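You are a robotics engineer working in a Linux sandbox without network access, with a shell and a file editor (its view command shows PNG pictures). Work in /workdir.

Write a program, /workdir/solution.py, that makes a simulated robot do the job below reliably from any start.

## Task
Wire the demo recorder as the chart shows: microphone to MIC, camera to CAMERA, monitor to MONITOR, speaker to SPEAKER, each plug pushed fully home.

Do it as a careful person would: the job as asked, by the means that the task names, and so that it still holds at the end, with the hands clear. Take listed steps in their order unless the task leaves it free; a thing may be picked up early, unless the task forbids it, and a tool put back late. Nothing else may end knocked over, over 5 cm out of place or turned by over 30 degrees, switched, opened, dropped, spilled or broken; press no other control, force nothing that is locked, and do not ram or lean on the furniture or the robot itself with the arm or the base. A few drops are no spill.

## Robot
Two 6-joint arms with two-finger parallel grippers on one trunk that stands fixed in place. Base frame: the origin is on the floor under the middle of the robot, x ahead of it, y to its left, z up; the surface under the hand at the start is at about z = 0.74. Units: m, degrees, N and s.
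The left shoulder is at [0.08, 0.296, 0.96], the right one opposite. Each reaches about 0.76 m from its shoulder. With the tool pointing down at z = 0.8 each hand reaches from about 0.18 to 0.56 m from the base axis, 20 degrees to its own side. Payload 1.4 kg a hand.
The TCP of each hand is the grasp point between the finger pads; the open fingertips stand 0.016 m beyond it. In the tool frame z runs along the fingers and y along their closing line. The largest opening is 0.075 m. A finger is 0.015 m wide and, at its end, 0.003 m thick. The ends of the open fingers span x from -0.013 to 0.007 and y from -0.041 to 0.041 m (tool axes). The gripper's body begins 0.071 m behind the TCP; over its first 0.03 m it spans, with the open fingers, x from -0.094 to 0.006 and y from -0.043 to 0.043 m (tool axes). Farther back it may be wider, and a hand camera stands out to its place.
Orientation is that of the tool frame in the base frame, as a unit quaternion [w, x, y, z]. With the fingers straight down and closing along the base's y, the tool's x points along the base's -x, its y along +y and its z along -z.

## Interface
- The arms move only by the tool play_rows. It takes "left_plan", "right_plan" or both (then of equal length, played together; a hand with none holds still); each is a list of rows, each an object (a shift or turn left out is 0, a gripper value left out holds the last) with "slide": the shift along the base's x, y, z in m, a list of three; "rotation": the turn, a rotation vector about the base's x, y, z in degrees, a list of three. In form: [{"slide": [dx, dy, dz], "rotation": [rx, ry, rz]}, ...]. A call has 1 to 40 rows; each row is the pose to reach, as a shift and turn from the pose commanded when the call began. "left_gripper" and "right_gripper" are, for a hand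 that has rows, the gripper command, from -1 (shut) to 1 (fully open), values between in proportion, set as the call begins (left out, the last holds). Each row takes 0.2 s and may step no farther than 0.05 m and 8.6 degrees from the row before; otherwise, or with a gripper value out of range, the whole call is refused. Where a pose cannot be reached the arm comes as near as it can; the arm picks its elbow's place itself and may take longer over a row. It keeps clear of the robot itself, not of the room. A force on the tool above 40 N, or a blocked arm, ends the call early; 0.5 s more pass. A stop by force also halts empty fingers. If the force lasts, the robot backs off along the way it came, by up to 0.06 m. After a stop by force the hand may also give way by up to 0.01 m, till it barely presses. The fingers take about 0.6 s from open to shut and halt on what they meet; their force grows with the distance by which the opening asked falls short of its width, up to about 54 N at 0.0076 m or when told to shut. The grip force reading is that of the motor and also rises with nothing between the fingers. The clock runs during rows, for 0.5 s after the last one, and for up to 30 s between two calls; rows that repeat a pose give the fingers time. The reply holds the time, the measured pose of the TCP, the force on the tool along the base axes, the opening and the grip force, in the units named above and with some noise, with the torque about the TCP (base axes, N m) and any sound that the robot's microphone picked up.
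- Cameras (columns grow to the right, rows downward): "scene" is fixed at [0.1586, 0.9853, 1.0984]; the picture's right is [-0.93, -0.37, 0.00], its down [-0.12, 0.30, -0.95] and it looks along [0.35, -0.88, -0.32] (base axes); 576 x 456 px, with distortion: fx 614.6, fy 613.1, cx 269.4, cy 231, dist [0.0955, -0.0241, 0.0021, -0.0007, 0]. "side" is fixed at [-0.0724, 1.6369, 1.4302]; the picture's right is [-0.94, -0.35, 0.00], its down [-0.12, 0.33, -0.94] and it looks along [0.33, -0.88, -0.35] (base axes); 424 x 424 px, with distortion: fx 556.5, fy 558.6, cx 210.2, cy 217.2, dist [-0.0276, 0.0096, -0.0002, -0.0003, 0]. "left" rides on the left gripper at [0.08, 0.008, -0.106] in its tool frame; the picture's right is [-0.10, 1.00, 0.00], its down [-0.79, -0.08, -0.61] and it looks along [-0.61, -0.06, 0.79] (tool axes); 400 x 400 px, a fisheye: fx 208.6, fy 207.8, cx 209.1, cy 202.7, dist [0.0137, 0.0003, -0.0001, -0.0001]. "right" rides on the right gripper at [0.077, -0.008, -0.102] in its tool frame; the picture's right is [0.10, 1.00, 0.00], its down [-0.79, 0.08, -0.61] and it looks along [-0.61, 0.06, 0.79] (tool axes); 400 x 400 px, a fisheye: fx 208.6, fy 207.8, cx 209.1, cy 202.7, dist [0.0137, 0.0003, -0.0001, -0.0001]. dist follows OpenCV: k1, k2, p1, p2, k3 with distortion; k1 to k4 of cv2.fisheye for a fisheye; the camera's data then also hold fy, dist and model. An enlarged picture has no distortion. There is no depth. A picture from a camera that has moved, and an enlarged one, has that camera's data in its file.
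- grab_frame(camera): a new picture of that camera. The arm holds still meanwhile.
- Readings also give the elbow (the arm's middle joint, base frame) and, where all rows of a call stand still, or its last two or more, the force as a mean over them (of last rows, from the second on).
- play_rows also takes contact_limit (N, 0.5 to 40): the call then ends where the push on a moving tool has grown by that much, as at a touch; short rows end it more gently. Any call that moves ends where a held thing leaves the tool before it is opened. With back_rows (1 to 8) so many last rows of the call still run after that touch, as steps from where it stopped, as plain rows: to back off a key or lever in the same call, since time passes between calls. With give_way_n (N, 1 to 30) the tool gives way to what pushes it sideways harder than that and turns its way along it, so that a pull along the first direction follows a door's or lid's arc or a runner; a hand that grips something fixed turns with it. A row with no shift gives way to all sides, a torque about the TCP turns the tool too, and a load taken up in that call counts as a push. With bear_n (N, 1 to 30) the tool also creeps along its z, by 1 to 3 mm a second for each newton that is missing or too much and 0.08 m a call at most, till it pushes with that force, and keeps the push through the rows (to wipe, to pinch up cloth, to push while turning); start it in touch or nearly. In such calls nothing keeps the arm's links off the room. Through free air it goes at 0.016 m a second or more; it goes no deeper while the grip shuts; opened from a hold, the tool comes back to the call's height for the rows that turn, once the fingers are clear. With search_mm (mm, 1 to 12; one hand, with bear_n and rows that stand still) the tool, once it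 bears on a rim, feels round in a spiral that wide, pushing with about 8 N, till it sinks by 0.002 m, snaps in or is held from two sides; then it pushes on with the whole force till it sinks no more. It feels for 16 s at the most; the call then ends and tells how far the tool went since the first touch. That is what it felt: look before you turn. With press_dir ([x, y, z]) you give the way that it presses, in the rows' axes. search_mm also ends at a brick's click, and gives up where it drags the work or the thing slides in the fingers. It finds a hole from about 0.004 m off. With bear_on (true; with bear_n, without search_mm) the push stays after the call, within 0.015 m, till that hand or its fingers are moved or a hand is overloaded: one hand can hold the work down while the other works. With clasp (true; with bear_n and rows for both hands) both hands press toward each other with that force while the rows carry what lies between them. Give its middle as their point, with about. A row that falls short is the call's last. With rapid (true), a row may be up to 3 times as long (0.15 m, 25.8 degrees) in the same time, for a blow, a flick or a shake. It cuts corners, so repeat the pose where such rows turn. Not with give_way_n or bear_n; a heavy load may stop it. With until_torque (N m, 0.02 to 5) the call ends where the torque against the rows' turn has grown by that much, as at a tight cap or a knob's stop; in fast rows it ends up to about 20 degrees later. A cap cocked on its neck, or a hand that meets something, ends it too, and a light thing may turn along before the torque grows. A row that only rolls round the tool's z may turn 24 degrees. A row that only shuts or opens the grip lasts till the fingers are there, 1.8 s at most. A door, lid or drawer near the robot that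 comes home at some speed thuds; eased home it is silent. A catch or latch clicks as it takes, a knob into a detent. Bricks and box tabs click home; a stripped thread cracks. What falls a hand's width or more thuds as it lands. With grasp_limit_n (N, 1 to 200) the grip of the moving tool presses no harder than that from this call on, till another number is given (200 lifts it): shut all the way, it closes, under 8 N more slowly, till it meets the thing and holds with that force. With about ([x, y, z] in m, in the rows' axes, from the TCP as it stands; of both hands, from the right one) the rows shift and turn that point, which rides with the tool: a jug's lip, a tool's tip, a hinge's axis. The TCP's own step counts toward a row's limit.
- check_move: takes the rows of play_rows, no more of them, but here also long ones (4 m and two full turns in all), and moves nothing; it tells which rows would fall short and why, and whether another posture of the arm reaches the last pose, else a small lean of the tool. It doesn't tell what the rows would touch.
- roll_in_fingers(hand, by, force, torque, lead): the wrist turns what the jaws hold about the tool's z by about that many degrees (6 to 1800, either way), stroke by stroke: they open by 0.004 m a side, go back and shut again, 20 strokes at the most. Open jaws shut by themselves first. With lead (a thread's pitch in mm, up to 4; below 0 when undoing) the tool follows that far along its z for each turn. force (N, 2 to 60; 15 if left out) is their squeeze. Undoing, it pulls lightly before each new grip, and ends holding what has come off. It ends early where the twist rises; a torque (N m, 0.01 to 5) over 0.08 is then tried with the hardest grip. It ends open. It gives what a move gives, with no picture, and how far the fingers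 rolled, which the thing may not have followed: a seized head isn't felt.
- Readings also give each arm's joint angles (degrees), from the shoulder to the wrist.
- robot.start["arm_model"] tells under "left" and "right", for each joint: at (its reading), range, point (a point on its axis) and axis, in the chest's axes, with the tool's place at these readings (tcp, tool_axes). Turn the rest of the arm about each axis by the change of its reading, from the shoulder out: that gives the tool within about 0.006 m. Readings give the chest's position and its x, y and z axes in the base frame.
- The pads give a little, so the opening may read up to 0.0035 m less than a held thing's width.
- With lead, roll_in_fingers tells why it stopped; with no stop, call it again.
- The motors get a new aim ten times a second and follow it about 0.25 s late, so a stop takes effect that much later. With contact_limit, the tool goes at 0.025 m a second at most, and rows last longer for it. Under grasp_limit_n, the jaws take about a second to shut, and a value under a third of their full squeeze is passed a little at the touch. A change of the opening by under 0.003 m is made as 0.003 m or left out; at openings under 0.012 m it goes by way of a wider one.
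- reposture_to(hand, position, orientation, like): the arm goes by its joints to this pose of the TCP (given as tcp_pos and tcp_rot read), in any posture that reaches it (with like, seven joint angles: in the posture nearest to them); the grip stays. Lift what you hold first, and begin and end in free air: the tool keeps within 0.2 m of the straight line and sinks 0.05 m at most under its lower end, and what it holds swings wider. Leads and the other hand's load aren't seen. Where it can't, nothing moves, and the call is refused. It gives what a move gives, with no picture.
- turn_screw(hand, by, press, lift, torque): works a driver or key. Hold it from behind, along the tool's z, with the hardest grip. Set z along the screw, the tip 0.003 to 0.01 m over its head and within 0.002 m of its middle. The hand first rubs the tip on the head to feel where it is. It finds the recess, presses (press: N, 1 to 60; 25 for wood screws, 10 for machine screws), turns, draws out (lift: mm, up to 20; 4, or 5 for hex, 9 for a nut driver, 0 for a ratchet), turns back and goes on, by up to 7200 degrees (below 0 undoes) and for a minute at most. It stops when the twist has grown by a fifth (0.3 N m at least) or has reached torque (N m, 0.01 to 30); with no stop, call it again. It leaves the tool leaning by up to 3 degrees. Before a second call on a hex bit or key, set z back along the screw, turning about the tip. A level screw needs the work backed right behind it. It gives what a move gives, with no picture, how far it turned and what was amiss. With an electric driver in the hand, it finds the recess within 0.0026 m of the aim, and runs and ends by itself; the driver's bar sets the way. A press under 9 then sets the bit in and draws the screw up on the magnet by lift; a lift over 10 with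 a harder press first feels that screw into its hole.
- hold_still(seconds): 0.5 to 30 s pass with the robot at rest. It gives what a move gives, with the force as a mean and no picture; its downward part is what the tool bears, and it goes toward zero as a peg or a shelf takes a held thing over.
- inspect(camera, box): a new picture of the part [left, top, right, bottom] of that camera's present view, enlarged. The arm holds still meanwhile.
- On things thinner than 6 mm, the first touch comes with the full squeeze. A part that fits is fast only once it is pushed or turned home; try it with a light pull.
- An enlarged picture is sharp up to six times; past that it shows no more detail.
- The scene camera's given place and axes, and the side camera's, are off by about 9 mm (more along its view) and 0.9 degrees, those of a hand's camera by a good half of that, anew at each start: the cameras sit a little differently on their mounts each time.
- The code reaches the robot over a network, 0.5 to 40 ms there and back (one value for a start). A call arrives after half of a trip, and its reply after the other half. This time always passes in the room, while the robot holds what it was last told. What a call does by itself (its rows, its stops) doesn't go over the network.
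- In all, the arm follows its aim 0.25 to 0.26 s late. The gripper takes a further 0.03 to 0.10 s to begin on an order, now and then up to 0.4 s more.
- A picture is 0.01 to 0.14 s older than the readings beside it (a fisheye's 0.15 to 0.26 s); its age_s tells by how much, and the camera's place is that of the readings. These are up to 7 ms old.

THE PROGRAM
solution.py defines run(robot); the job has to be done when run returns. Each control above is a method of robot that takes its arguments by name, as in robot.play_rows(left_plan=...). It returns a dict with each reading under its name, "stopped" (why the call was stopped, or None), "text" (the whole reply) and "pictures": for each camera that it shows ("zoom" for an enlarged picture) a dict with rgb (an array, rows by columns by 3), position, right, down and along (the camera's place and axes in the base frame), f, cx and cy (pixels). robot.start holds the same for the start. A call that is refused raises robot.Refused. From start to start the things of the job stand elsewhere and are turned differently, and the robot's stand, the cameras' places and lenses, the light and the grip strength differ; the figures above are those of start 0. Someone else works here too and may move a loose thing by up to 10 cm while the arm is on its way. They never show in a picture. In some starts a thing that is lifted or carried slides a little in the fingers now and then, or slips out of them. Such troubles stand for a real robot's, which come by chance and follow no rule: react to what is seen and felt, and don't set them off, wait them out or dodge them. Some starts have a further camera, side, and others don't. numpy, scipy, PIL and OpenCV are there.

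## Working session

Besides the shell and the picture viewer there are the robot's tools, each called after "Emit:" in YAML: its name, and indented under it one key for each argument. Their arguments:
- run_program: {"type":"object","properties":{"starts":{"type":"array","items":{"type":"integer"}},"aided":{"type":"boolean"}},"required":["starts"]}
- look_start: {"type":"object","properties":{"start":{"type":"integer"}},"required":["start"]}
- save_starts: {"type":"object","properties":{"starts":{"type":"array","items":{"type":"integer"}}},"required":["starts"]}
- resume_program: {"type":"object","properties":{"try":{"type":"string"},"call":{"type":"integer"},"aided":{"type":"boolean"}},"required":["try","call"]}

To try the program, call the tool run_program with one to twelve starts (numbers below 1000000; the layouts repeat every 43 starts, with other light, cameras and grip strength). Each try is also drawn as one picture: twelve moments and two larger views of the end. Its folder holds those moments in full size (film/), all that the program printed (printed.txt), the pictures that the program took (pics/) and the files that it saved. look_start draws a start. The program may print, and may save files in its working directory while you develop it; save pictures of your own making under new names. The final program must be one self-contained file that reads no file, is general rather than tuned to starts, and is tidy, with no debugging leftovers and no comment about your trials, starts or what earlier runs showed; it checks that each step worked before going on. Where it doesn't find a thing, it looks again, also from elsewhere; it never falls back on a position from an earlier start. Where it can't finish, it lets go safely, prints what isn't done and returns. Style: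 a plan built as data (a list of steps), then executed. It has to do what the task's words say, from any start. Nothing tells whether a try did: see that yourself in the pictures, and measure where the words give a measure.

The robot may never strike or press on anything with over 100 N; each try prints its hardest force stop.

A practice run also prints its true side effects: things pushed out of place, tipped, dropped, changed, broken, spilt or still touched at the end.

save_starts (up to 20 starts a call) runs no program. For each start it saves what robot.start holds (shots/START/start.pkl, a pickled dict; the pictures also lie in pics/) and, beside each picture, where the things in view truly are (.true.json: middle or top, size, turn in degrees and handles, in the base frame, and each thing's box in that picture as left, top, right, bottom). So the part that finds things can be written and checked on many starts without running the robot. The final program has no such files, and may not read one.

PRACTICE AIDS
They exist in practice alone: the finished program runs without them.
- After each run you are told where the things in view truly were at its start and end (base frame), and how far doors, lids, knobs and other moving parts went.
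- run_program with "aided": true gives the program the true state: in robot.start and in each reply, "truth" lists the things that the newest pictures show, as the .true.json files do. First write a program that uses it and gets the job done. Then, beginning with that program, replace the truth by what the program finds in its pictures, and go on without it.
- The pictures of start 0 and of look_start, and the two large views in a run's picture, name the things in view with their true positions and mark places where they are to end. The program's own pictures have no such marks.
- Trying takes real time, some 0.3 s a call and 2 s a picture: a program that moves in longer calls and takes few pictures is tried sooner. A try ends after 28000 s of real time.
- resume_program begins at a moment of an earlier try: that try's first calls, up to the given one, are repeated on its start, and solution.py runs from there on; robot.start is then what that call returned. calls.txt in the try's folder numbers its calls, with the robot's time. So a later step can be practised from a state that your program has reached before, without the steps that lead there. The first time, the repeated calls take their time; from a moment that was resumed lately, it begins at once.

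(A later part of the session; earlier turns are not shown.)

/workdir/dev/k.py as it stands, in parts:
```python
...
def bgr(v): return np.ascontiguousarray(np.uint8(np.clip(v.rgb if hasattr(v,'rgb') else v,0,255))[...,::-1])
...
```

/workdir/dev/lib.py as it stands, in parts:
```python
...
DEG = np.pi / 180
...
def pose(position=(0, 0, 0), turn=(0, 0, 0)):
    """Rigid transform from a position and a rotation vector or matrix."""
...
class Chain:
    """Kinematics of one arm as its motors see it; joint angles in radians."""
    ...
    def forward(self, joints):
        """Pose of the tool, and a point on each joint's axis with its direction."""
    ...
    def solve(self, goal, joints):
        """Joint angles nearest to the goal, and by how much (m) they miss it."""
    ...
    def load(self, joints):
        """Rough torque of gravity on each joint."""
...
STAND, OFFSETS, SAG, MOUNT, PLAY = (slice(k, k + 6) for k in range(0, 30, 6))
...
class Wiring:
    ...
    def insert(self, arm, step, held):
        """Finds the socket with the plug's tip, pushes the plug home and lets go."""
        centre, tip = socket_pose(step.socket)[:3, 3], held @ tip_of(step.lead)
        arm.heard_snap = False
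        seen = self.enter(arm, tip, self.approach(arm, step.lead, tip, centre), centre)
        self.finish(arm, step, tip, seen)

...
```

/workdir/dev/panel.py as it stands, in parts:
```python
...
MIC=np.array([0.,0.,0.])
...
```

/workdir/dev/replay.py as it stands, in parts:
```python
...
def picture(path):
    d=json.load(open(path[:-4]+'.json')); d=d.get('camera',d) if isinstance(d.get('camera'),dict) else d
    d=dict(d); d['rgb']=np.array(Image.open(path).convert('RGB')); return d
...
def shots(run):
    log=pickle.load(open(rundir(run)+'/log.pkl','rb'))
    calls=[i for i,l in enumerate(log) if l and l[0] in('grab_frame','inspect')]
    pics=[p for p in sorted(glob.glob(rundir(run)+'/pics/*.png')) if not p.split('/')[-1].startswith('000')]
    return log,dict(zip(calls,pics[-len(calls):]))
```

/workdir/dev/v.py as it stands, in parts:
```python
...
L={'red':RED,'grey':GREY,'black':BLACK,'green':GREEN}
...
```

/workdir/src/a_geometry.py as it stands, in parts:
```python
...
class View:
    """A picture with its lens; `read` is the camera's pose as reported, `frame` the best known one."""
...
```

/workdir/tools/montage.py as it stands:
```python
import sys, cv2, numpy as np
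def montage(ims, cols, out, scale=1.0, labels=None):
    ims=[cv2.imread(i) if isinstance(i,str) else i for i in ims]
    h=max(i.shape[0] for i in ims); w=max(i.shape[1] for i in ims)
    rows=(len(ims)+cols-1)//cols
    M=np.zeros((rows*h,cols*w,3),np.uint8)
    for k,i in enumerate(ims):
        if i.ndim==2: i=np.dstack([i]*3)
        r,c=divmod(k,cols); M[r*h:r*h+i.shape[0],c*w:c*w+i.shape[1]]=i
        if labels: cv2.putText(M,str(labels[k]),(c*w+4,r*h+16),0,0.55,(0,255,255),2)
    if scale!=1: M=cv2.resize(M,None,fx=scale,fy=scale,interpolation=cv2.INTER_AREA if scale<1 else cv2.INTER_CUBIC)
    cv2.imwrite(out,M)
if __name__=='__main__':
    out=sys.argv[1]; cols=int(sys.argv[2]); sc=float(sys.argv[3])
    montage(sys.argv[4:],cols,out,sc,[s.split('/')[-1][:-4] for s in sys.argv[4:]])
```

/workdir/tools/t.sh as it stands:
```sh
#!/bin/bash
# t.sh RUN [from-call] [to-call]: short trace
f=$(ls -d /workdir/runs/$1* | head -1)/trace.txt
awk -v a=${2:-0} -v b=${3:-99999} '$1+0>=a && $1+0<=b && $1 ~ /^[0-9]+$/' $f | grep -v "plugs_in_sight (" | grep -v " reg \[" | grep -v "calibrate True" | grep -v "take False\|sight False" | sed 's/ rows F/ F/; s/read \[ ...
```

```bash
cd /workdir && W=130 tools/t.sh 024_start2 142 380
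```

```text
 142 fit#30 seen_in_socket (-16.8 255.0 40.2 | -0.2 -2.5 -0.2) q 0.95 rel (-0.8 0.0 0.2 | -0.2 -2.5 -0.2)
 142 fit#31 seen_in_socket (-16.9 255.0 40.2 | -0.2 -2.4 -0.2) q 0.94 rel (5.1 0.0 0.2 | -0.2 -2.4 -0.2)
 142 fit#32 seen_in_socket (-17.1 255.0 40.3 | -0.2 -2.4 -0.2) q 0.94 rel (10.9 -0.0 0.3 | -0.2 -2.4 -0.2)
 142 fit#33 seen_in_socket (-28.4 255.1 40.4 | -0.5 -1.8 0.1) q 0.54 rel (5.6 0.1 0.4 | -0.5 -1.8 0.1)
 142 fit#34 seen_in_socket (-37.0 254.8 40.2 | 0.4 0.8 0.0) q 0.65 rel (3.0 -0.2 0.2 | 0.4 0.8 0.0)
 142 in socket (-16.8 255.0 40.2 | -0.2 -2.5 -0.2)
 142 == step CAMERA
 144 spot#35 [('0.98', '-86 467 180'), ('0.49', '-64 466 0'), ('0.41', '-108 467 180')]
 145 plug (-85.3 466.7 6.2 | 176.8 -0.2 -1.1)
 148 fit#38 take (-83.5 465.7 6.1 | 177.0 -0.9 -0.8) q 1.00 rel (-1.8 1.0 -0.1 | 0.2 -0.7 0.3)
 151 took at (-85.3 466.7 4.4 | -3.2 24.0 0.0) w 20.1
 155 laid (-135.0 317.4 54.3 | 127.5 24.3 -1.4)
 157 spot#39 [('0.94', '-147 308 -80'), ('0.83', '-28 477 30'), ('0.50', '-149 330 90'), ('0.50', '-46 464 -140')]
 159 plug (-147.0 310.9 6.0 | -77.3 0.2 2.7)
 162 fit#44 take (-147.7 311.0 6.0 | -76.7 -1.4 2.5) q 0.83 rel (-0.2 -0.7 -0.0 | 0.7 -1.5 -0.2)
 165 took at (-148.3 316.8 6.4 | -77.3 0.0 0.0) w 20.1
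 168 fit#45 see_hold (-87.5 28.8 46.7 | 0.5 27.0 -2.2) q 0.88 rel (1.7 -0.1 -1.3 | -0.4 -1.7 -0.0)
 168 hold (8.7 -0.1 -1.7 | -0.4 -1.7 -0.0)
 174 touch (2.9 30.9 44.2 | 0.8 -0.7 -1.7) F 4 f [-10. 4. 1.] w 19.9
 175 fit#46 see_hold (-89.3 28.8 49.2 | 0.3 27.4 -2.2) q 0.90 rel (0.2 0.0 1.4 | -0.1 0.5 0.1)
 175 hold (5.9 -0.1 -0.4 | -0.5 -1.2 0.0)
 181 touch (-0.1 31.9 31.7 | 0.5 -0.1 -1.2) F 4 f [-9. 2. 2.] w 19.9
 183 touch (-0.1 31.9 31.4 | 0.4 0.0 -1.3) F 4 f [-9. 2. 2.] w 19.9
 185 enter (-0.1 32.4 28.8 | 0.8 -0.6 -1.8) F 4 f [-2. -1. -1.] w 19.9
 187 touch (0.0 32.8 30.0 | 0.7 -0.1 -1.5) F 4 f [-8. 3. 0.] w 19.9
 189 enter (0.2 33.5 28.4 | 0.8 -0.2 -1.6) F 4 f [-3. -4. -1.] w 19.9
 191 touch (-0.1 33.6 28.3 | 0.8 0.4 -1.3) F 4 f [-9. 2. 1.] w 19.9
 193 enter (-0.0 34.9 29.3 | 1.1 -0.3 -1.3) F 4 f [-2. -2. -1.] w 19.9
 193 !! connect/attempt/insert/enter the plug did not find the socket
 193 recover w 19.9
 203 spot#48 [('0.94', '-86 50 0'), ('0.44', '-108 50 180')]
 204 plug (-86.5 49.8 5.4 | 0.4 1.3 0.0)
 207 fit#51 take (-85.9 50.4 5.4 | -0.0 0.6 -0.0) q 0.96 rel (0.6 0.6 0.0 | -0.4 -0.6 -0.0)
 210 took at (-92.5 49.7 6.4 | 0.4 0.0 0.0) w 19.9
 212 fit#52 see_hold (-85.5 28.1 46.0 | 0.6 27.4 -2.2) q 0.92 rel (2.3 -0.1 -1.1 | -0.1 -1.0 -0.0)
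 212 hold (9.3 -0.1 -1.6 | -0.1 -1.0 -0.0)
 218 touch (1.8 29.9 44.2 | 0.5 -1.1 -1.8) F 4 f [-9. 2. 1.] w 19.9
 219 fit#53 see_hold (-86.6 28.1 47.4 | 0.4 27.7 -2.4) q 0.95 rel (0.1 -0.0 0.8 | -0.1 0.3 -0.1)
 219 hold (7.7 -0.1 -0.8 | -0.2 -0.7 -0.1)
 225 touch (0.4 31.3 31.9 | 0.5 0.1 -1.3) F 4 f [-12. 3. 3.] w 19.9
 227 touch (0.4 31.7 31.3 | 0.5 0.2 -1.4) F 4 f [-8. 1. 2.] w 19.9
 229 enter (0.4 32.6 28.9 | 0.7 -0.1 -1.7) F 4 f [-1. -2. -2.] w 19.9
 231 touch (0.4 32.6 29.5 | 0.7 -0.2 -1.4) F 4 f [-9. 2. -1.] w 19.9
 233 enter (0.1 34.5 29.5 | 0.9 -0.4 -1.6) F 4 f [-2. -3. -2.] w 19.9
 235 touch (0.4 34.4 30.2 | 0.8 0.3 -1.1) F 4 f [-10. 3. 1.] w 19.9
 237 enter (0.1 34.2 28.2 | 1.1 -0.4 -1.3) F 4 f [-0. -4. -2.] w 19.9
 237 !! connect/attempt/insert/enter the plug did not find the socket
 237 recover w 19.9
 247 spot#55 [('0.94', '-81 41 0'), ('0.46', '-103 41 180')]
 248 plug (-82.4 40.8 5.5 | -1.1 1.0 0.4)
 251 fit#58 take (-81.8 41.0 5.5 | -1.4 0.5 0.3) q 0.96 rel (0.7 0.2 0.0 | -0.3 -0.6 -0.2)
 254 took at (-88.4 40.9 6.4 | -1.1 0.0 0.0) w 20.3
 256 fit#59 see_hold (-87.7 29.1 46.1 | 1.3 28.1 -1.9) q 0.90 rel (1.3 -0.3 -1.4 | 0.3 -0.4 -0.0)
 256 hold (8.3 -0.3 -1.8 | 0.3 -0.4 -0.0)
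 262 touch (2.9 30.2 44.0 | 0.2 -0.8 -1.5) F 4 f [-9. 3. 3.] w 19.9
 263 fit#60 see_hold (-89.5 29.0 48.5 | 1.2 28.6 -2.0) q 0.93 rel (0.2 -0.1 1.3 | -0.1 0.5 -0.0)
 263 hold (5.6 -0.4 -0.6 | 0.2 0.1 -0.0)
 269 touch (-0.1 32.2 32.1 | 0.5 -0.2 -1.2) F 4 f [-9. 2. 3.] w 19.9
 271 touch (-0.1 32.1 31.9 | 0.4 -0.1 -1.3) F 4 f [-8. 1. 2.] w 19.9
 273 enter (-0.2 33.3 30.0 | 0.9 -0.3 -1.7) F 4 f [-4. 1. 1.] w 19.9
 275 touch (-0.2 33.4 30.1 | 0.9 -0.3 -1.6) F 4 f [-10. 2. 2.] w 19.9
 277 enter (-0.2 33.9 28.5 | 0.9 -0.2 -1.5) F 4 f [-2. -4. -1.] w 19.9
 279 touch (0.0 33.9 28.7 | 0.8 -0.2 -1.3) F 4 f [-9. 2. -0.] w 19.9
 281 enter (-0.2 34.6 27.7 | 1.1 -0.1 -1.4) F 4 f [-1. -3. -2.] w 19.9
 281 !! connect/attempt/insert/enter the plug did not find the socket
 281 recover w 19.9
 291 spot#62 [('0.93', '-86 44 0'), ('0.44', '-108 44 180')]
 292 plug (-87.3 44.3 5.4 | 0.8 1.4 0.0)
 295 fit#65 take (-86.3 44.3 5.4 | 0.3 0.7 0.0) q 0.96 rel (1.0 -0.0 0.0 | -0.5 -0.7 -0.0)
 298 took at (-93.3 44.2 6.4 | 0.8 0.0 0.0) w 20.1
 300 fit#66 see_hold (-88.4 28.6 47.1 | 0.7 27.3 -1.8) q 0.93 rel (0.5 -0.1 -1.8 | -0.1 -1.0 0.2)
 300 hold (7.5 -0.1 -2.2 | -0.1 -1.0 0.2)
 306 touch (2.9 31.8 42.6 | 0.6 -0.6 -1.5) F 4 f [-10. 4. 2.] w 19.9
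 307 fit#67 see_hold (-90.2 28.5 49.7 | 0.5 27.9 -1.9) q 0.93 rel (0.2 -0.0 1.4 | -0.1 0.5 -0.1)
 307 hold (4.7 -0.1 -0.9 | -0.2 -0.4 0.1)
 313 touch (0.1 32.2 32.1 | 0.5 0.0 -1.1) F 4 f [-9. 2. 3.] w 19.9
 315 touch (0.1 32.4 32.0 | 0.4 0.3 -1.2) F 4 f [-9. 2. 3.] w 19.9
 317 enter (0.2 32.4 29.8 | 0.7 -0.4 -1.6) F 4 f [-3. -1. 2.] w 19.9
 319 touch (0.1 32.7 29.8 | 0.8 -0.0 -1.5) F 4 f [-10. 3. 1.] w 19.9
 321 enter (0.2 34.1 29.5 | 1.0 -0.3 -1.6) F 4 f [-2. -2. 0.] w 19.9
 323 touch (-0.0 33.9 29.3 | 0.6 0.2 -1.3) F 4 f [-9. 2. 2.] w 19.9
 325 enter (-0.1 35.2 27.2 | 1.0 -0.3 -1.2) F 4 f [-1. -2. -2.] w 19.9
 325 !! connect/attempt/insert/enter the plug did not find the socket
 325 recover w 19.9
 335 spot#69 [('0.92', '-85 48 0'), ('0.45', '-107 48 180'), ('0.42', '-21 -167 100')]
 337 plug (-85.5 48.0 5.5 | 2.9 1.2 0.2)
 340 fit#74 take (-85.0 48.2 5.5 | 2.7 0.6 0.1) q 0.96 rel (0.4 0.2 0.0 | -0.2 -0.6 -0.1)
 343 took at (-91.4 47.7 6.4 | 2.9 0.0 0.0) w 20.1
 345 fit#75 see_hold (-87.5 27.6 46.6 | 0.7 27.8 -2.1) q 0.92 rel (1.2 0.0 -1.4 | -0.1 -0.5 -0.0)
 345 hold (8.2 0.0 -1.8 | -0.1 -0.5 -0.0)
 351 touch (2.4 33.4 43.1 | 0.8 -0.5 -1.0) F 4 f [-9. 3. 2.] w 19.9
 352 fit#76 see_hold (-89.0 27.6 48.6 | 0.5 28.3 -2.3) q 0.95 rel (0.1 -0.0 1.1 | -0.2 0.5 -0.1)
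 352 hold (5.9 0.0 -0.7 | -0.3 -0.0 -0.2)
 358 touch (0.0 33.3 32.9 | 0.5 -0.1 -1.2) F 4 f [-11. 2. 2.] w 19.9
 360 touch (0.0 33.3 32.9 | 0.4 0.0 -1.2) F 4 f [-10. 2. 2.] w 19.9
 362 enter (0.1 33.3 30.2 | 0.9 -0.3 -1.7) F 4 f [-2. 0. -1.] w 19.9
 364 touch (0.2 33.3 30.9 | 0.8 0.2 -1.3) F 4 f [-10. 2. 1.] w 19.9
 366 enter (0.4 34.0 30.0 | 1.1 -0.4 -1.4) F 4 f [-1. -3. -1.] w 19.9
 368 touch (0.3 34.1 30.1 | 0.7 -0.4 -1.2) F 4 f [-8. 2. 0.] w 19.9
 370 enter (0.1 34.3 27.3 | 1.1 -0.1 -1.2) F 4 f [-2. -2. -2.] w 19.9
 370 !! connect/attempt/insert/enter the plug did not find the socket
 370 recover w 19.9
 378 == step camera
 380 spot#78 [('0.92', '-86 45 0'), ('0.45', '-108 45 180')]
```

View /workdir/runs/024_start2/film.png

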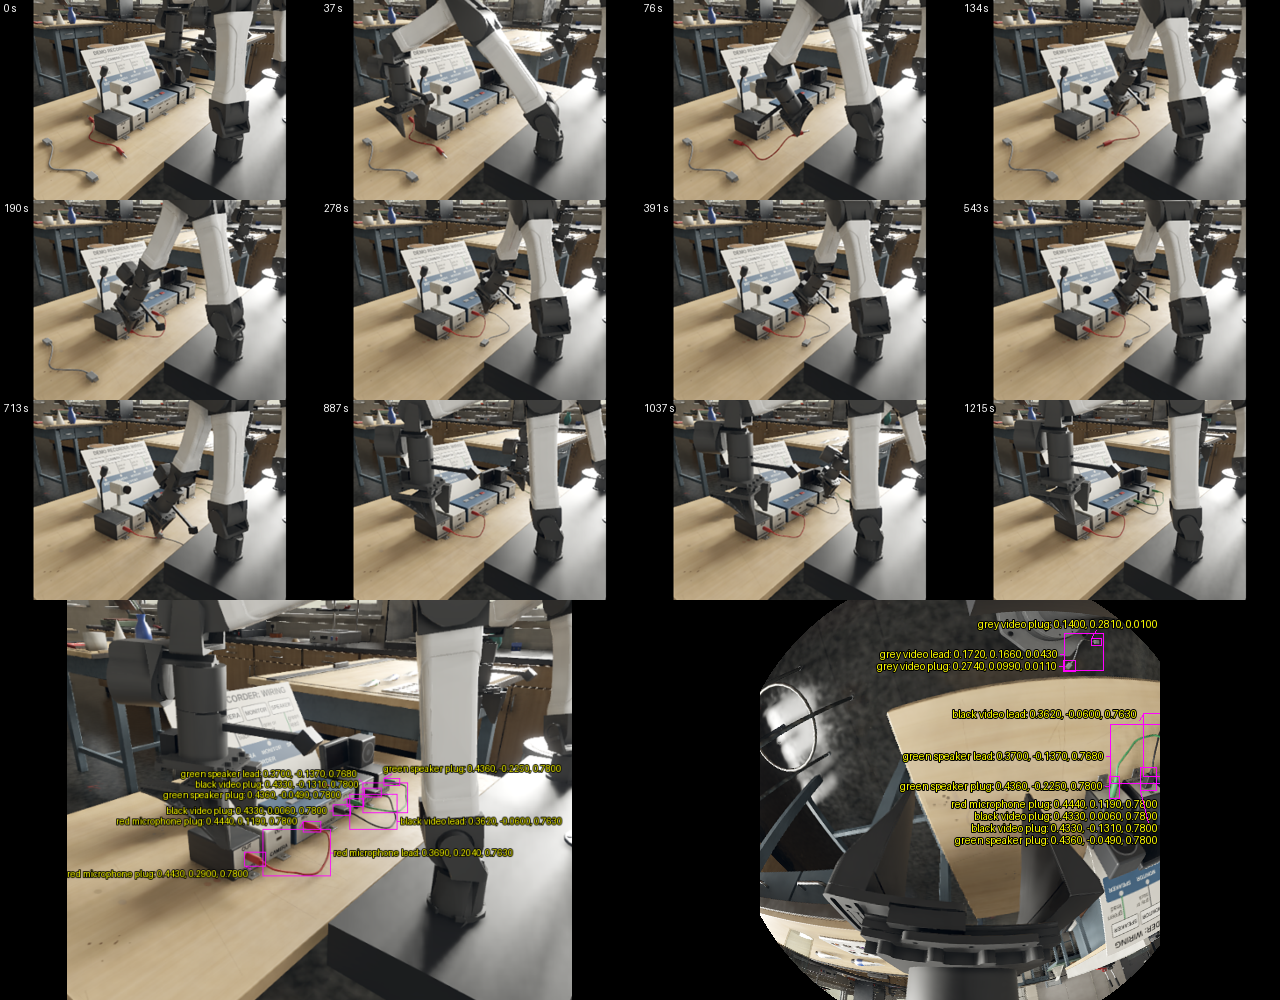

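```bash
cd /workdir && cat dev/replay.py dev/k.py dev/v.py; cat > dev/aims.py <<'EOF'
# aims.py RUN SNAP from to hand : commanded vs measured joints
import sys,pickle,glob; sys.path.insert(0,'/workdir/dev')
from lib import *
np.set_printoptions(suppress=True,linewidth=200,precision=1)
d=sorted(glob.glob('/workdir/runs/'+sys.argv[1]+'*'))[0]
S=pickle.load(open(d+'/snap_%s.pkl'%sys.argv[2],'rb')); L=pickle.load(open(d+'/log.pkl','rb'))
a,b,h=int(sys.argv[3]),int(sys.argv[4]),sys.argv[5]
A=S['arms'][h]; c=Chain.__new__(Chain); c.__dict__.update(A['chain']); aim=A['aim']; T=c.forward(aim)[0]
print('sag',A['sag']/DEG,'offs',A['state'][OFFSETS]/DEG)
for i in range(S['calls'],b):
    n,k,r=L[i]
    if n!='play_rows' or h+'_plan' not in k: continue
    row=k[h+'_plan'][-1]
    T=pose(T[:3,3]+row['slide'],pose(turn=np.array(row['rotation'])*DEG)[:3,:3]@T[:3,:3])
    q=np.array(r[h+'_joint angles'])[c.used]*DEG
    if r['stopped']: T=c.forward(q)[0]
    aim=c.solve(T,q)[0]
    if i>=a: print(i+1,len(k[h+'_plan']),'q',q/DEG,'aim-q',(aim-q)/DEG,'d',(T[:3,3]-r[h+'_tcp_pos'])*1e3,'f',np.array(r[h+'_force']),r['stopped'] or '')
EOF
python3 dev/aims.py 024_start2 CAMERA 155 226 left
```

```text
# offline: rebuild an Arm from a snapshot and the pictures of a run
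from k import *
import glob, json
from PIL import Image
def rundir(run): return glob.glob(f'/workdir/runs/{run}*')[0]
def picture(path):
    d=json.load(open(path[:-4]+'.json')); d=d.get('camera',d) if isinstance(d.get('camera'),dict) else d
    d=dict(d); d['rgb']=np.array(Image.open(path).convert('RGB')); return d
def arm_from(run,snap,name):
    d=pickle.load(open(rundir(run)+f'/snap_{snap}.pkl','rb')); v=d['arms'][name]
    c=Chain.__new__(Chain); c.__dict__.update(v['chain']); v['chain']=c
    a=Arm.__new__(Arm); a.__dict__.update(v); return a
def shots(run):
    log=pickle.load(open(rundir(run)+'/log.pkl','rb'))
    calls=[i for i,l in enumerate(log) if l and l[0] in('grab_frame','inspect')]
    pics=[p for p in sorted(glob.glob(rundir(run)+'/pics/*.png')) if not p.split('/')[-1].startswith('000')]
    return log,dict(zip(calls,pics[-len(calls):]))
import sys, pickle; sys.path[:0]=['/workdir/dev','/workdir/tools']
import numpy as np, cv2
from lib import *
from montage import montage
np.set_printoptions(suppress=True, linewidth=170, precision=2)
def load(run):
    import glob
    run=glob.glob(f'/workdir/runs/{run}*')[0].split('/')[-1]
    K=pickle.load(open(f'/workdir/runs/{run}/keep.pkl','rb'))
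    for k in K:
        v=View.__new__(View); v.__dict__.update(k['view']); v.rgb=np.float32(v.rgb if v.rgb.ndim==3 else cv2.imdecode(v.rgb,1)); k['v']=v
        if 'hidden' in k: k['hidden']=np.unpackbits(k['hidden'])[:160000].reshape(400,400)>0
    return K
def bgr(v): return np.ascontiguousarray(np.uint8(np.clip(v.rgb if hasattr(v,'rgb') else v,0,255))[...,::-1])
def draw_plug(im,v,lead,P,col=(255,255,0)):
    for s in plug_solids(lead):
        h=cv2.convexHull(np.int32(v.project(apply(P,s))*16)); cv2.polylines(im,[h],True,col,1,cv2.LINE_AA,shift=4)
    return im
def hid(k,margin=0.002):
    v=k['v']; tool=v.frame@inverse(k['mount'])
    return v.cover(apply(tool,s) for s in hand_solids(k['opening'],margin))
def show(T): return '(%.1f %.1f %.1f | %.1f %.1f %.1f)' % (*T[:3, 3] * 1000, *Rotation.from_matrix(T[:3, :3]).as_euler('ZYX', degrees=True))
# v.py run [tags or indices...] : montage of kept pictures with fitted plugs
from k import *
L={'red':RED,'grey':GREY,'black':BLACK,'green':GREEN}
K=load(sys.argv[1]); sel=sys.argv[4:]; ims=[]; lab=[]
def want(i,k):
    for s in sel:
        if '-' in s and s[0].isdigit():
            a,b=s.split('-')
            if int(a)<=i<=int(b): return True
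        elif s==k['tag'] or s==str(i): return True
    return not sel
for i,k in enumerate(K):
    if not want(i,k): continue
    im=bgr(k['v'])
    if k.get('P') is not None:
        o=draw_plug(im.copy(),k['v'],L[k['lead']],k['P']); im=cv2.addWeighted(im,0.5,o,0.5,0)
    ims.append(cv2.resize(im,None,fx=400/im.shape[1],fy=400/im.shape[1],interpolation=cv2.INTER_AREA) if k['tag'] in('scene','side') else im[::-1,::-1]); lab.append(f"{i} {k['tag']}")
montage(ims,int(sys.argv[2]),'/workdir/out/m1.png',float(sys.argv[3]),lab); print(len(K),len(ims))
sag [-0.7  0.1  2.7 -3.9 -0.9  0.7] offs [-0.   0.2  0.1 -0.1  0.6 -4.3]
156 31 q [-10.7  18.2 116.   44.6  88.1  -4.2] aim-q [ 0.4  1.1 -0.7  1.1 -0.2 -1.1] d [-2.  -1.8 -1.5] f [-3.4  0.   0.3] 
160 23 q [ -26.9   17.6  136.6   34.4   57.4 -100.4] aim-q [-0.2  0.3  1.8 -1.9 -0.3 -0.6] d [-5.6 -2.9 -5.7] f [ 1.5 -0.8  2.1] 
163 8 q [ -26.7   22.8  137.3   28.1   57.4 -100.5] aim-q [ 0.5  1.7  2.6 -3.9  1.2 -0. ] d [-10.7  -3.1 -13.5] f [-0.9  2.  13.8] 
164 4 q [ -26.7   22.8  137.4   28.1   57.3 -100.5] aim-q [ 0.5  1.7  2.5 -3.9  1.3 -0. ] d [-10.3  -3.  -13.5] f [ 0.5  2.5 14.3] 
165 6 q [ -26.5   17.5  135.7   35.    57.3 -100.3] aim-q [ 0.3 -2.   0.4 -0.   1.2 -0.2] d [1.1 3.1 5.5] f [-1.   0.  -2.8] 
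166 40 q [34.2 36.7 96.7 43.4 89.2 40.5] aim-q [-0.1  1.4 -0.7  0.9 -1.1  0.6] d [-3.9 -0.5 -4.7] f [-5.3  3.  -0.1] 
167 1 q [34.2 36.7 96.7 43.4 89.2 40.5] aim-q [-0.1  1.4 -0.7  0.9 -1.1  0.6] d [-3.9 -0.5 -4.7] f [-4.4  2.8  0.2] 
169 20 q [ 37.9  29.1 116.5   9.5 106.4  40.7] aim-q [ 0.6 -1.5  0.7 -0.   0.8 -0.6] d [-1.2 -0.6  7.3] f [ 3.2 -2.4 -2. ] 
171 7 q [ 37.6  29.4 114.1   9.9 106.4  39.6] aim-q [ 0.1  1.  -0.8  1.5  0.6 -0.4] d [-2.   3.4 -4.6] f [-3.5  2.7  0.5] 
173 9 q [ 36.2  30.6 112.3  11.1 106.3  38.8] aim-q [-1.1  0.9 -1.9 -3.3  1.6 -0.4] d [25.9 -1.8  7.9] f [-10.3   3.7   1.1] 
175 3 q [ 35.9  30.5 114.3   8.1 105.9  38.9] aim-q [-0.4  0.2  0.6 -1.  -0.6  0.7] d [ 0.1  1.  -2.8] f [ 0.1 -3.1  0.6] 
176 7 q [ 37.7  30.4 116.6   6.8 107.2  40.5] aim-q [ 0.6 -0.9  0.3  1.3  0.3  0.7] d [-5.7 -0.   3.3] f [ 2.9 -2.5 -1.6] 
178 6 q [ 37.4  31.  115.2   6.8 107.1  39.6] aim-q [ 0.2  1.2 -1.3  1.8  0.1 -0.3] d [-1.8  0.2 -4. ] f [-4.6  3.1  0.7] 
180 9 q [ 36.2  32.5 112.8   8.7 106.5  38.5] aim-q [-1.2  0.6 -1.7 -3.7  1.5 -0.2] d [27.6 -3.  10.4] f [-9.1  1.7  1.8] 
182 9 q [ 36.1  32.5 112.8   8.8 106.3  38.5] aim-q [-1.3  0.6 -1.8 -4.2  1.7 -0.2] d [30.  -2.9 11.3] f [-8.7  1.8  2.3] 
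184 38 q [ 36.1  32.4 113.9   7.  106.3  39. ] aim-q [-0.2 -1.3 -0.3 -4.1  3.3  0.8] d [24.4 -4.8 19.7] f [-2.  -1.4 -0.8] 
186 9 q [ 36.   32.6 113.3   8.1 106.3  38.8] aim-q [-1.1  0.3 -2.2 -3.4  1.8 -0.3] d [30.  -3.8 14. ] f [-8.2  3.   0. ] 
188 38 q [ 35.9  32.6 113.7   7.4 106.4  38.8] aim-q [-0.7 -1.5 -0.1 -4.5  3.2 -0.2] d [26.9  0.  20.1] f [-2.9 -3.5 -0.8] 
190 9 q [ 35.9  32.9 112.9   8.6 106.2  38.7] aim-q [-1.   0.1 -1.7 -4.1  1.9 -0.3] d [30.  -4.3 15. ] f [-8.8  1.5  1.3] 
192 38 q [ 36.   32.5 113.6   7.8 106.7  39.1] aim-q [-0.8 -1.4 -0.  -3.5  1.5 -0.5] d [21.3 -1.5 16.7] f [-2.  -2.1 -0.8] 
195 3 q [ 35.3  32.6 116.    4.7 106.3  39.1] aim-q [ 0.   0.   0.4 -0.9 -0.6  0.6] d [-0.4 -2.3 -0.8] f [ 0.6 -1.7  0.8] 
196 7 q [ 40.4  25.6 131.   -2.7 108.2  45. ] aim-q [ 0.7 -1.   0.7 -0.2  0.5  1.3] d [-2.4 -3.2  3.8] f [ 3.5 -3.1 -2.3] 
197 6 q [ 40.1  26.1 134.1  -7.6 108.2  45.5] aim-q [-0.1  1.8  0.7 -1.4 -0.3  0.9] d [ -5.4   3.3 -11. ] f [-3.1  0.6 10.4] 
198 4 q [ 40.6  26.2 134.1  -9.3 107.3  46.1] aim-q [-0.6  1.7  0.7  0.3  0.6  0.3] d [ -7.   12.7 -13.2] f [-3.2 -0.7  8.2] 
199 7 q [ 39.2  17.2 130.5   4.5 107.3  45.4] aim-q [-0.1 -1.3 -0.9  1.8  0.6 -0.3] d [3.5 0.3 9.9] f [-1.   0.  -2.6] 
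200 4 q [ 39.2  17.1 130.5   4.6 107.3  45.4] aim-q [-0.1 -1.2 -0.9  1.7  0.6 -0.3] d [3.4 0.2 9.7] f [-0.4 -0.5 -2.7] 
201 5 q [ 38.5  16.  130.5   4.  107.3  45.5] aim-q [-0.3 -1.5  0.7  0.4 -0.1  0.1] d [-0.8  3.6  4.8] f [ 2.6 -3.3 -1.3] 
202 12 q [29.1 37.9 85.2 55.4 88.1 35.3] aim-q [-0.1  1.3 -0.6  0.8 -1.  -0.6] d [-3.8  0.1 -5. ] f [-6.1  2.3 -0.4] 
205 13 q [ 40.2  22.1 131.3   0.3 108.4  42.4] aim-q [ 0.5  1.   0.9 -0.3  0.4  0.7] d [-7.4  3.8 -8.3] f [1.  0.1 2. ] 
208 8 q [ 40.9  26.8 132.6  -5.2 109.6  42.2] aim-q [ 0.   2.5  0.7 -2.1 -0.5 -0.3] d [ -6.    3.3 -14.8] f [-3.5  1.2 11.8] 
209 4 q [ 40.9  26.8 132.7  -5.3 110.4  41.7] aim-q [ 0.   2.5  0.6 -2.  -1.3  0.2] d [ -6.6   0.7 -14.5] f [-3.8  2.6 10.4] 
210 6 q [ 40.7  22.3 130.7   1.  108.8  41.7] aim-q [ 0.1 -1.4 -0.8  1.5 -1.1  0.1] d [ 0.8 -5.7  9.5] f [-0.2 -0.3 -2.7] 
211 14 q [34.2 36.8 96.6 43.1 89.2 40.4] aim-q [-0.1  1.3  1.  -0.  -1.1 -0.7] d [ -9.8   4.5 -10.6] f [-0.8 -0.2  2.2] 
213 21 q [ 38.1  28.8 117.3   8.3 106.9  40.3] aim-q [ 0.6 -1.5  0.7  0.   0.6 -0.5] d [-2.3 -0.9  7.2] f [ 3.8 -2.7 -2.2] 
215 7 q [ 37.8  29.  115.4   8.4 106.9  39.8] aim-q [ 0.1  1.  -1.1  1.7  0.4 -0.9] d [-1.   2.7 -3.8] f [-4.1  3.   1.4] 
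217 9 q [ 36.7  30.1 113.7   9.3 106.8  38.6] aim-q [-1.3  1.  -2.3 -2.8  1.3 -0.5] d [26.2 -1.4  8.3] f [-9.2  2.2  0.6] 
219 3 q [ 36.3  30.  116.1   5.8 106.5  38.7] aim-q [-0.3  0.2  0.3 -0.6 -0.6  0.6] d [ 0.2  0.2 -1.7] f [ 0.9 -2.   0.2] 
220 7 q [ 38.2  29.9 116.7   6.  107.6  40.1] aim-q [ 0.5 -0.9  0.1  1.4  0.3  0.9] d [-5.1 -0.4  3.7] f [ 0.4  0.4 -1.8] 
222 6 q [ 37.9  30.6 115.9   6.1 107.6  39.7] aim-q [ 0.   1.1 -1.2  1.8 -0.  -0.6] d [-2.1  1.9 -4.6] f [-3.8  4.   0. ] 
224 9 q [ 36.4  32.2 113.5   8.2 106.7  38.6] aim-q [-1.1  0.5 -1.7 -3.8  1.7 -0.4] d [27.3 -2.8 10.4] f [-11.5   3.1   3.4] 
226 9 q [ 36.3  32.2 113.4   8.2 106.4  38.4] aim-q [-1.1  0.4 -1.4 -4.5  2.1 -0.3] d [29.2 -2.4 11.2] f [-8.   1.4  1.8] 
```

```bash
cd /workdir && cat > dev/t_reg.py <<'EOF'
from replay import *
run='024_start2'
log,P=shots(run)
ims=[];lab=[]
for c in (169,171,173,176,178,180):
    v=View(picture(P[c])); ims.append(bgr(v)[::-1,::-1][0:300,50:350]); lab.append(str(c+1)); print(c+1,log[c-1][2]['left_tcp_pos'],log[c-1][2]['left_tcp_rot'])
montage(ims,3,'/workdir/out/m1.png',1.5,lab)
EOF
cd dev && python3 t_reg.py; grep -n "reg#" ../runs/024_start2/trace.txt | head -40
```

```text
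170 [0.3936, 0.0649, 0.7892] [0.253, -0.054, 0.965, -0.028]
172 [0.4062, 0.0586, 0.7978] [0.265, -0.05, 0.962, -0.034]
174 [0.4151, 0.0648, 0.7964] [0.261, -0.054, 0.963, -0.027]
177 [0.4008, 0.064, 0.7837] [0.266, -0.058, 0.962, -0.028]
179 [0.408, 0.0619, 0.7854] [0.27, -0.053, 0.961, -0.03]
181 [0.4153, 0.0659, 0.7829] [0.261, -0.052, 0.964, -0.024]
3:   3   reg#0 find_devices True [-2.1 -1.4  1.9  2.8 -1.4 -3.4]
4:   5   reg#1 calibrate True [ 3.6  4.5  1.  -0.1 -0.1  0.3]
5:   7   reg#2 calibrate True [-3.1 -1.3 -1.1  0.2  0.2 -0.4]
7:  11   reg#3 calibrate True [ 1.2 -0.2  1.3 -0.2 -0.2 -0.3]
8:  13   reg#4 calibrate True [ 0.2 -0.8 -0.   0.   0.1  0.2]
9:  15   reg#5 calibrate True [-1.1 -0.2 -0.1 -0.1  0.3  0.1]
10:  17   reg#6 calibrate True [-0.3 -0.6 -0.9  0.  -0.1 -0.1]
11:  19   reg#7 calibrate True [ 0.8 -1.5 -0.  -0.2 -0.2 -0.2]
24:  37   reg#15 take False [0. 0. 0. 0. 0. 0.]
254: 465   reg#110 plugs_in_sight False [0. 0. 0. 0. 0. 0.]
283: 494   reg#138 plugs_in_sight False [0. 0. 0. 0. 0. 0.]
302: 515   reg#156 plugs_in_sight False [0. 0. 0. 0. 0. 0.]
311: 522   reg#165 plugs_in_sight False [0. 0. 0. 0. 0. 0.]
324: 536   reg#176 find_devices False [0. 0. 0. 0. 0. 0.]
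325: 536   reg#177 find_devices False [0. 0. 0. 0. 0. 0.]
326: 536   reg#178 find_devices True [ 4.5 22.2 10.1 -2.  -1.  -2.2]
327: 538   reg#179 calibrate True [-4.8 -4.7 -7.1 -0.1  0.3 -0.4]
328: 540   reg#180 calibrate True [ 3.3 -1.3  8.3 -0.5 -0.9 -0.1]
330: 544   reg#181 calibrate True [-0.6  0.8  2.6 -0.1 -0.5  0.4]
331: 546   reg#182 calibrate True [-0.2 -1.7  0.1 -0.2 -0.3  0.1]
332: 548   reg#183 calibrate True [ 0.1 -1.3 -0.6 -0.1 -0.2  0.1]
333: 550   reg#184 calibrate True [-1.3  0.7  0.2  0.  -0.1 -0.1]
334: 552   reg#185 calibrate True [-1.2  0.9  0.9  0.1  0.1  0.2]
```

View /workdir/out/m1.png

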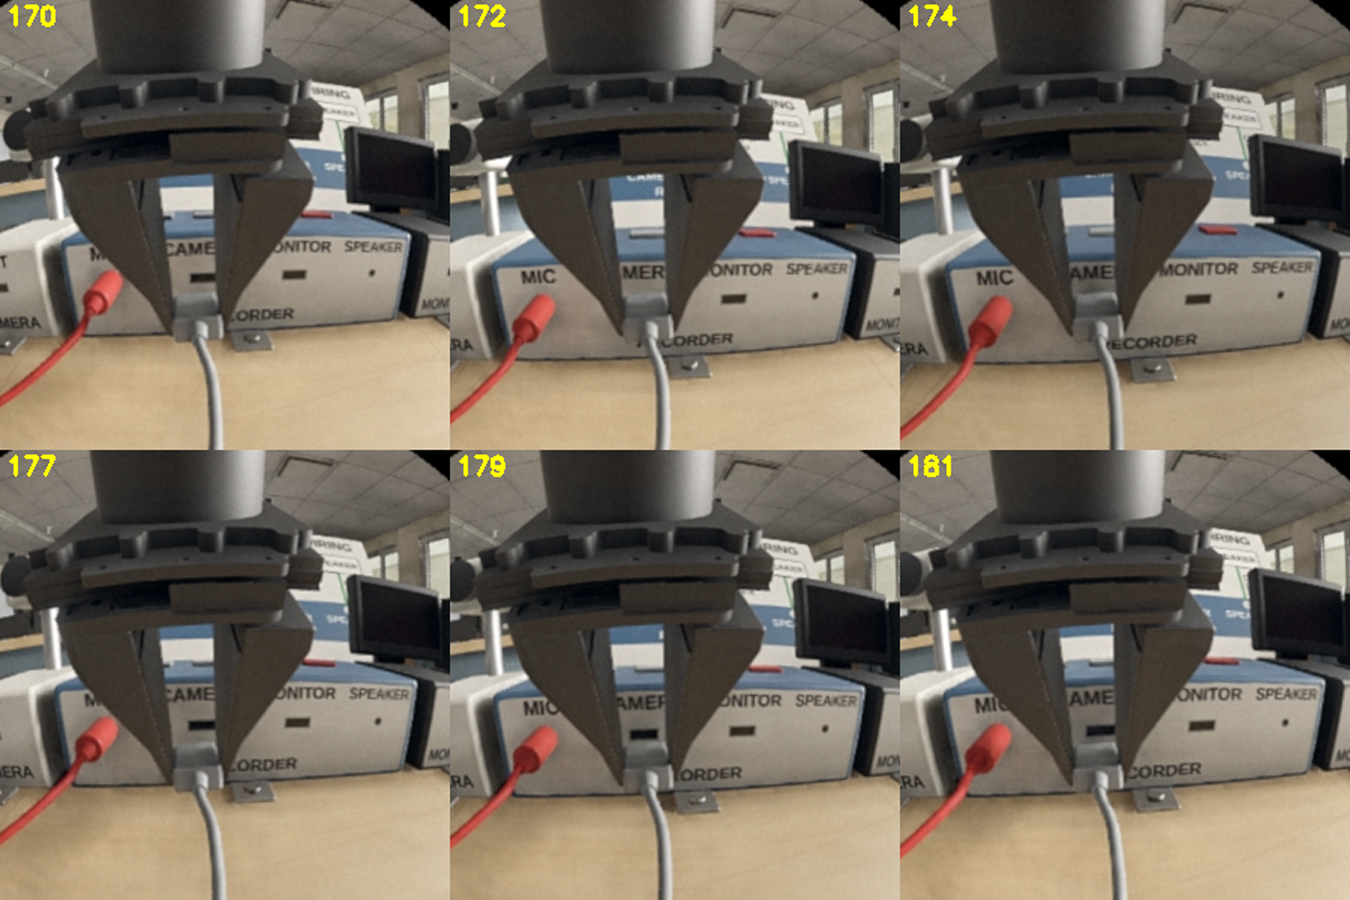

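```bash
cd /workdir && cat > tools/land.py <<'EOF'
import sys,re,glob
Y=dict(microphone=255,camera=166,MIC=84,CAMERA=28,MONITOR=-28,SPEAKER=-84,monitor=-166,speaker=-260)
for f in sorted(sum([glob.glob(f'/workdir/runs/{a}*/trace.txt') for a in sys.argv[1:]],[])):
    print(f.split('/')[-2]); s=None; out=''; ref=0
    for l in open(f):
        w=l.split()
        if 'step' in w[:3]:
            if out: print(out[:230])
            s=w[3]; out='  %-10s'%s; n=0
        if len(w)>1 and w[1]=='hold': ref=not ref
        if len(w)>1 and w[1] in('touch','enter'):
            x,y,z=map(float,re.search(r'\((\S+) (\S+) (\S+)',l).groups())
            out+=' %s(%.1f %+.1f %+.1f)'%('R' if ref else w[1][0],x,y-Y[s],z-(50 if ref else 40))
        if len(w)>1 and w[1]=='press_home': last=l; n+=1
        if len(w)>1 and w[1]=='DONE': out+=' n%d F%s'%(n,re.search(r'F (\d+)',last).group(1))
        if '!!' in l and 'blocked' not in l and '/push' not in l: out+=' !'+l.split('/')[-1].strip()[:40]
    print(out[:230])
EOF
python3 tools/land.py 024
```

```text
024_start0
  MIC        R(-0.5 +0.7 -1.1) t(5.4 -0.3 +1.6) n9 F15
  microphone R(2.6 +2.5 +1.2) t(-1.4 +2.4 -2.6) t(-1.5 +2.3 -2.8) e(-1.4 +2.1 -2.5) t(-1.8 +1.8 -2.1) e(-1.7 +1.9 -2.3) t(-1.7 +1.3 -1.6) e(11.9 +0.1 +4.4) n6 F15
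  CAMERA     R(1.7 -0.8 +3.3) t(2.8 +0.0 +1.0) n5 F15Traceback (most recent call last):
  File "/workdir/tools/land.py", line 15, in <module>
    if len(w)>1 and w[1]=='DONE': out+=' n%d F%s'%(n,re.search(r'F (\d+)',last).group(1))
                                                     ^^^^^^^^^^^^^^^^^^^^^^^^^^^^^^^^
AttributeError: 'NoneType' object has no attribute 'group'
```

```bash
cd /workdir && sed -i "s/if len(w)>1 and w\[1\]=='press_home': last=l; n+=1/if len(w)>1 and w[1]=='press_home': last=l; n+=1/; s/re.search(r'F (\\\\d+)',last).group(1)/(re.search(r'F (\\\\d+)',last) or '?x')[1]/" tools/land.py && python3 tools/land.py 024
```

```text
024_start0
  MIC        R(-0.5 +0.7 -1.1) t(5.4 -0.3 +1.6) n9 F15
  microphone R(2.6 +2.5 +1.2) t(-1.4 +2.4 -2.6) t(-1.5 +2.3 -2.8) e(-1.4 +2.1 -2.5) t(-1.8 +1.8 -2.1) e(-1.7 +1.9 -2.3) t(-1.7 +1.3 -1.6) e(11.9 +0.1 +4.4) n6 F15
  CAMERA     R(1.7 -0.8 +3.3) t(2.8 +0.0 +1.0) n5 F15
  camera     R(2.6 -0.5 +0.5) t(1.4 -0.3 +1.3) n8 Fx
  MONITOR    R(2.8 +1.6 +7.7) t(1.5 +0.2 +0.3) n7 F20
  monitor    R(2.1 +1.5 +6.2) t(2.1 -0.1 +0.1) n6 F15
  SPEAKER    R(0.0 +1.2 +4.8) t(2.7 +0.2 +0.6) n8 F25
  speaker    R(-0.5 +1.6 -0.3) t(2.9 +0.8 +0.6) n8 F18
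024_start1
  MIC        R(-2.1 +0.3 +0.8) t(8.0 -0.2 +1.2) n11 F20
  microphone R(1.0 +0.2 +1.4) t(7.5 -0.9 +1.4) n11 F20
  CAMERA     R(1.7 -2.1 +6.1) t(2.0 -0.6 +0.9) n4 F15
  camera     R(1.5 -0.5 +1.2) t(0.8 -1.1 +1.5) t(0.7 -1.0 +1.4) e(1.6 -0.6 +1.3) n5 F15
  MONITOR    R(3.2 -0.2 +5.2) R(3.0 +0.7 +5.6) t(-0.1 -0.3 +3.7) t(-0.1 -0.4 +3.0) e(2.1 +0.0 +1.5) n7 F18
  monitor    R(2.0 +1.2 +5.7) t(1.0 -0.3 +0.3) t(1.0 -0.7 +0.4) e(1.8 -0.1 +0.4) n9 Fx
  SPEAKER    R(1.0 -0.3 +4.4) t(3.2 +0.4 +0.6) n8 F15
  speaker    R(1.1 -0.1 +1.0) t(3.1 -0.1 +1.0) n7 F15
024_start2
  MIC        R(-0.1 +0.5 -4.3) t(0.3 -0.2 -1.4) t(0.3 -0.1 -1.3) e(11.2 -0.4 +1.5) n10 F25
  microphone R(0.6 +0.9 -0.7) t(5.5 -0.1 +1.1) n13 Fx
  CAMERA     R(2.9 +2.9 -5.8) t(-0.1 +3.9 -8.3) t(-0.1 +3.9 -8.6) e(-0.1 +4.4 -11.2) t(0.0 +4.8 -10.0) e(0.2 +5.5 -11.6) t(-0.1 +5.6 -11.7) e(-0.0 +6.9 -10.7) !enter the plug did not find the socket R(1.8 +1.9 -5.8) t(0.4 +3.3 -8.
  camera     R(2.9 +1.9 -4.5) t(0.1 +1.6 -7.4) t(0.1 +2.1 -7.6) e(-0.2 +3.9 -6.9) t(-0.3 +3.7 -6.8) e(-0.2 +3.9 -8.8) t(-0.0 +4.2 -6.2) e(0.0 +4.4 -7.5) !enter the plug did not find the socket !take the plug is no longer there !ta
  MONITOR    R(3.6 +4.1 +10.5) R(3.5 +4.1 +9.7) t(1.6 +1.3 +0.5) n5 F15
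  monitor    R(4.1 +1.0 +2.7) R(4.0 +0.5 +0.1) t(1.5 +0.3 +0.9) n8 F25
  SPEAKER    R(1.4 +1.3 +6.4) t(2.9 +0.1 +0.5) n7 F20
  speaker    R(-0.7 +1.6 -1.2) t(3.3 +0.2 +1.3) n9 Fx
024_start3
  MIC        R(-0.4 -0.4 +0.9) t(6.0 +0.2 +1.3) n8 F15
  microphone R(1.0 +1.5 +0.3) t(0.6 +1.9 +0.7) t(0.8 +1.1 +0.6) e(1.6 +0.3 +0.4) n8 F20
  CAMERA     R(3.0 -0.2 +5.6) t(1.1 -0.4 +1.0) t(2.1 -0.3 +1.4) n4 F15
  camera     R(-1.2 -0.3 -1.2) t(1.6 -0.2 +1.0) n5 F15
  MONITOR    R(1.0 +2.5 +8.0) t(1.3 +0.2 +0.4) n4 F15
  monitor    R(2.0 +1.6 +2.1) t(1.3 +0.8 +0.8) n4 F15
  SPEAKER    R(-0.1 +0.9 +4.4) t(3.2 +0.0 +1.4) n7 F15
  speaker    R(-0.8 +2.1 -0.5) t(4.2 +0.4 +0.8) n7 F15
```

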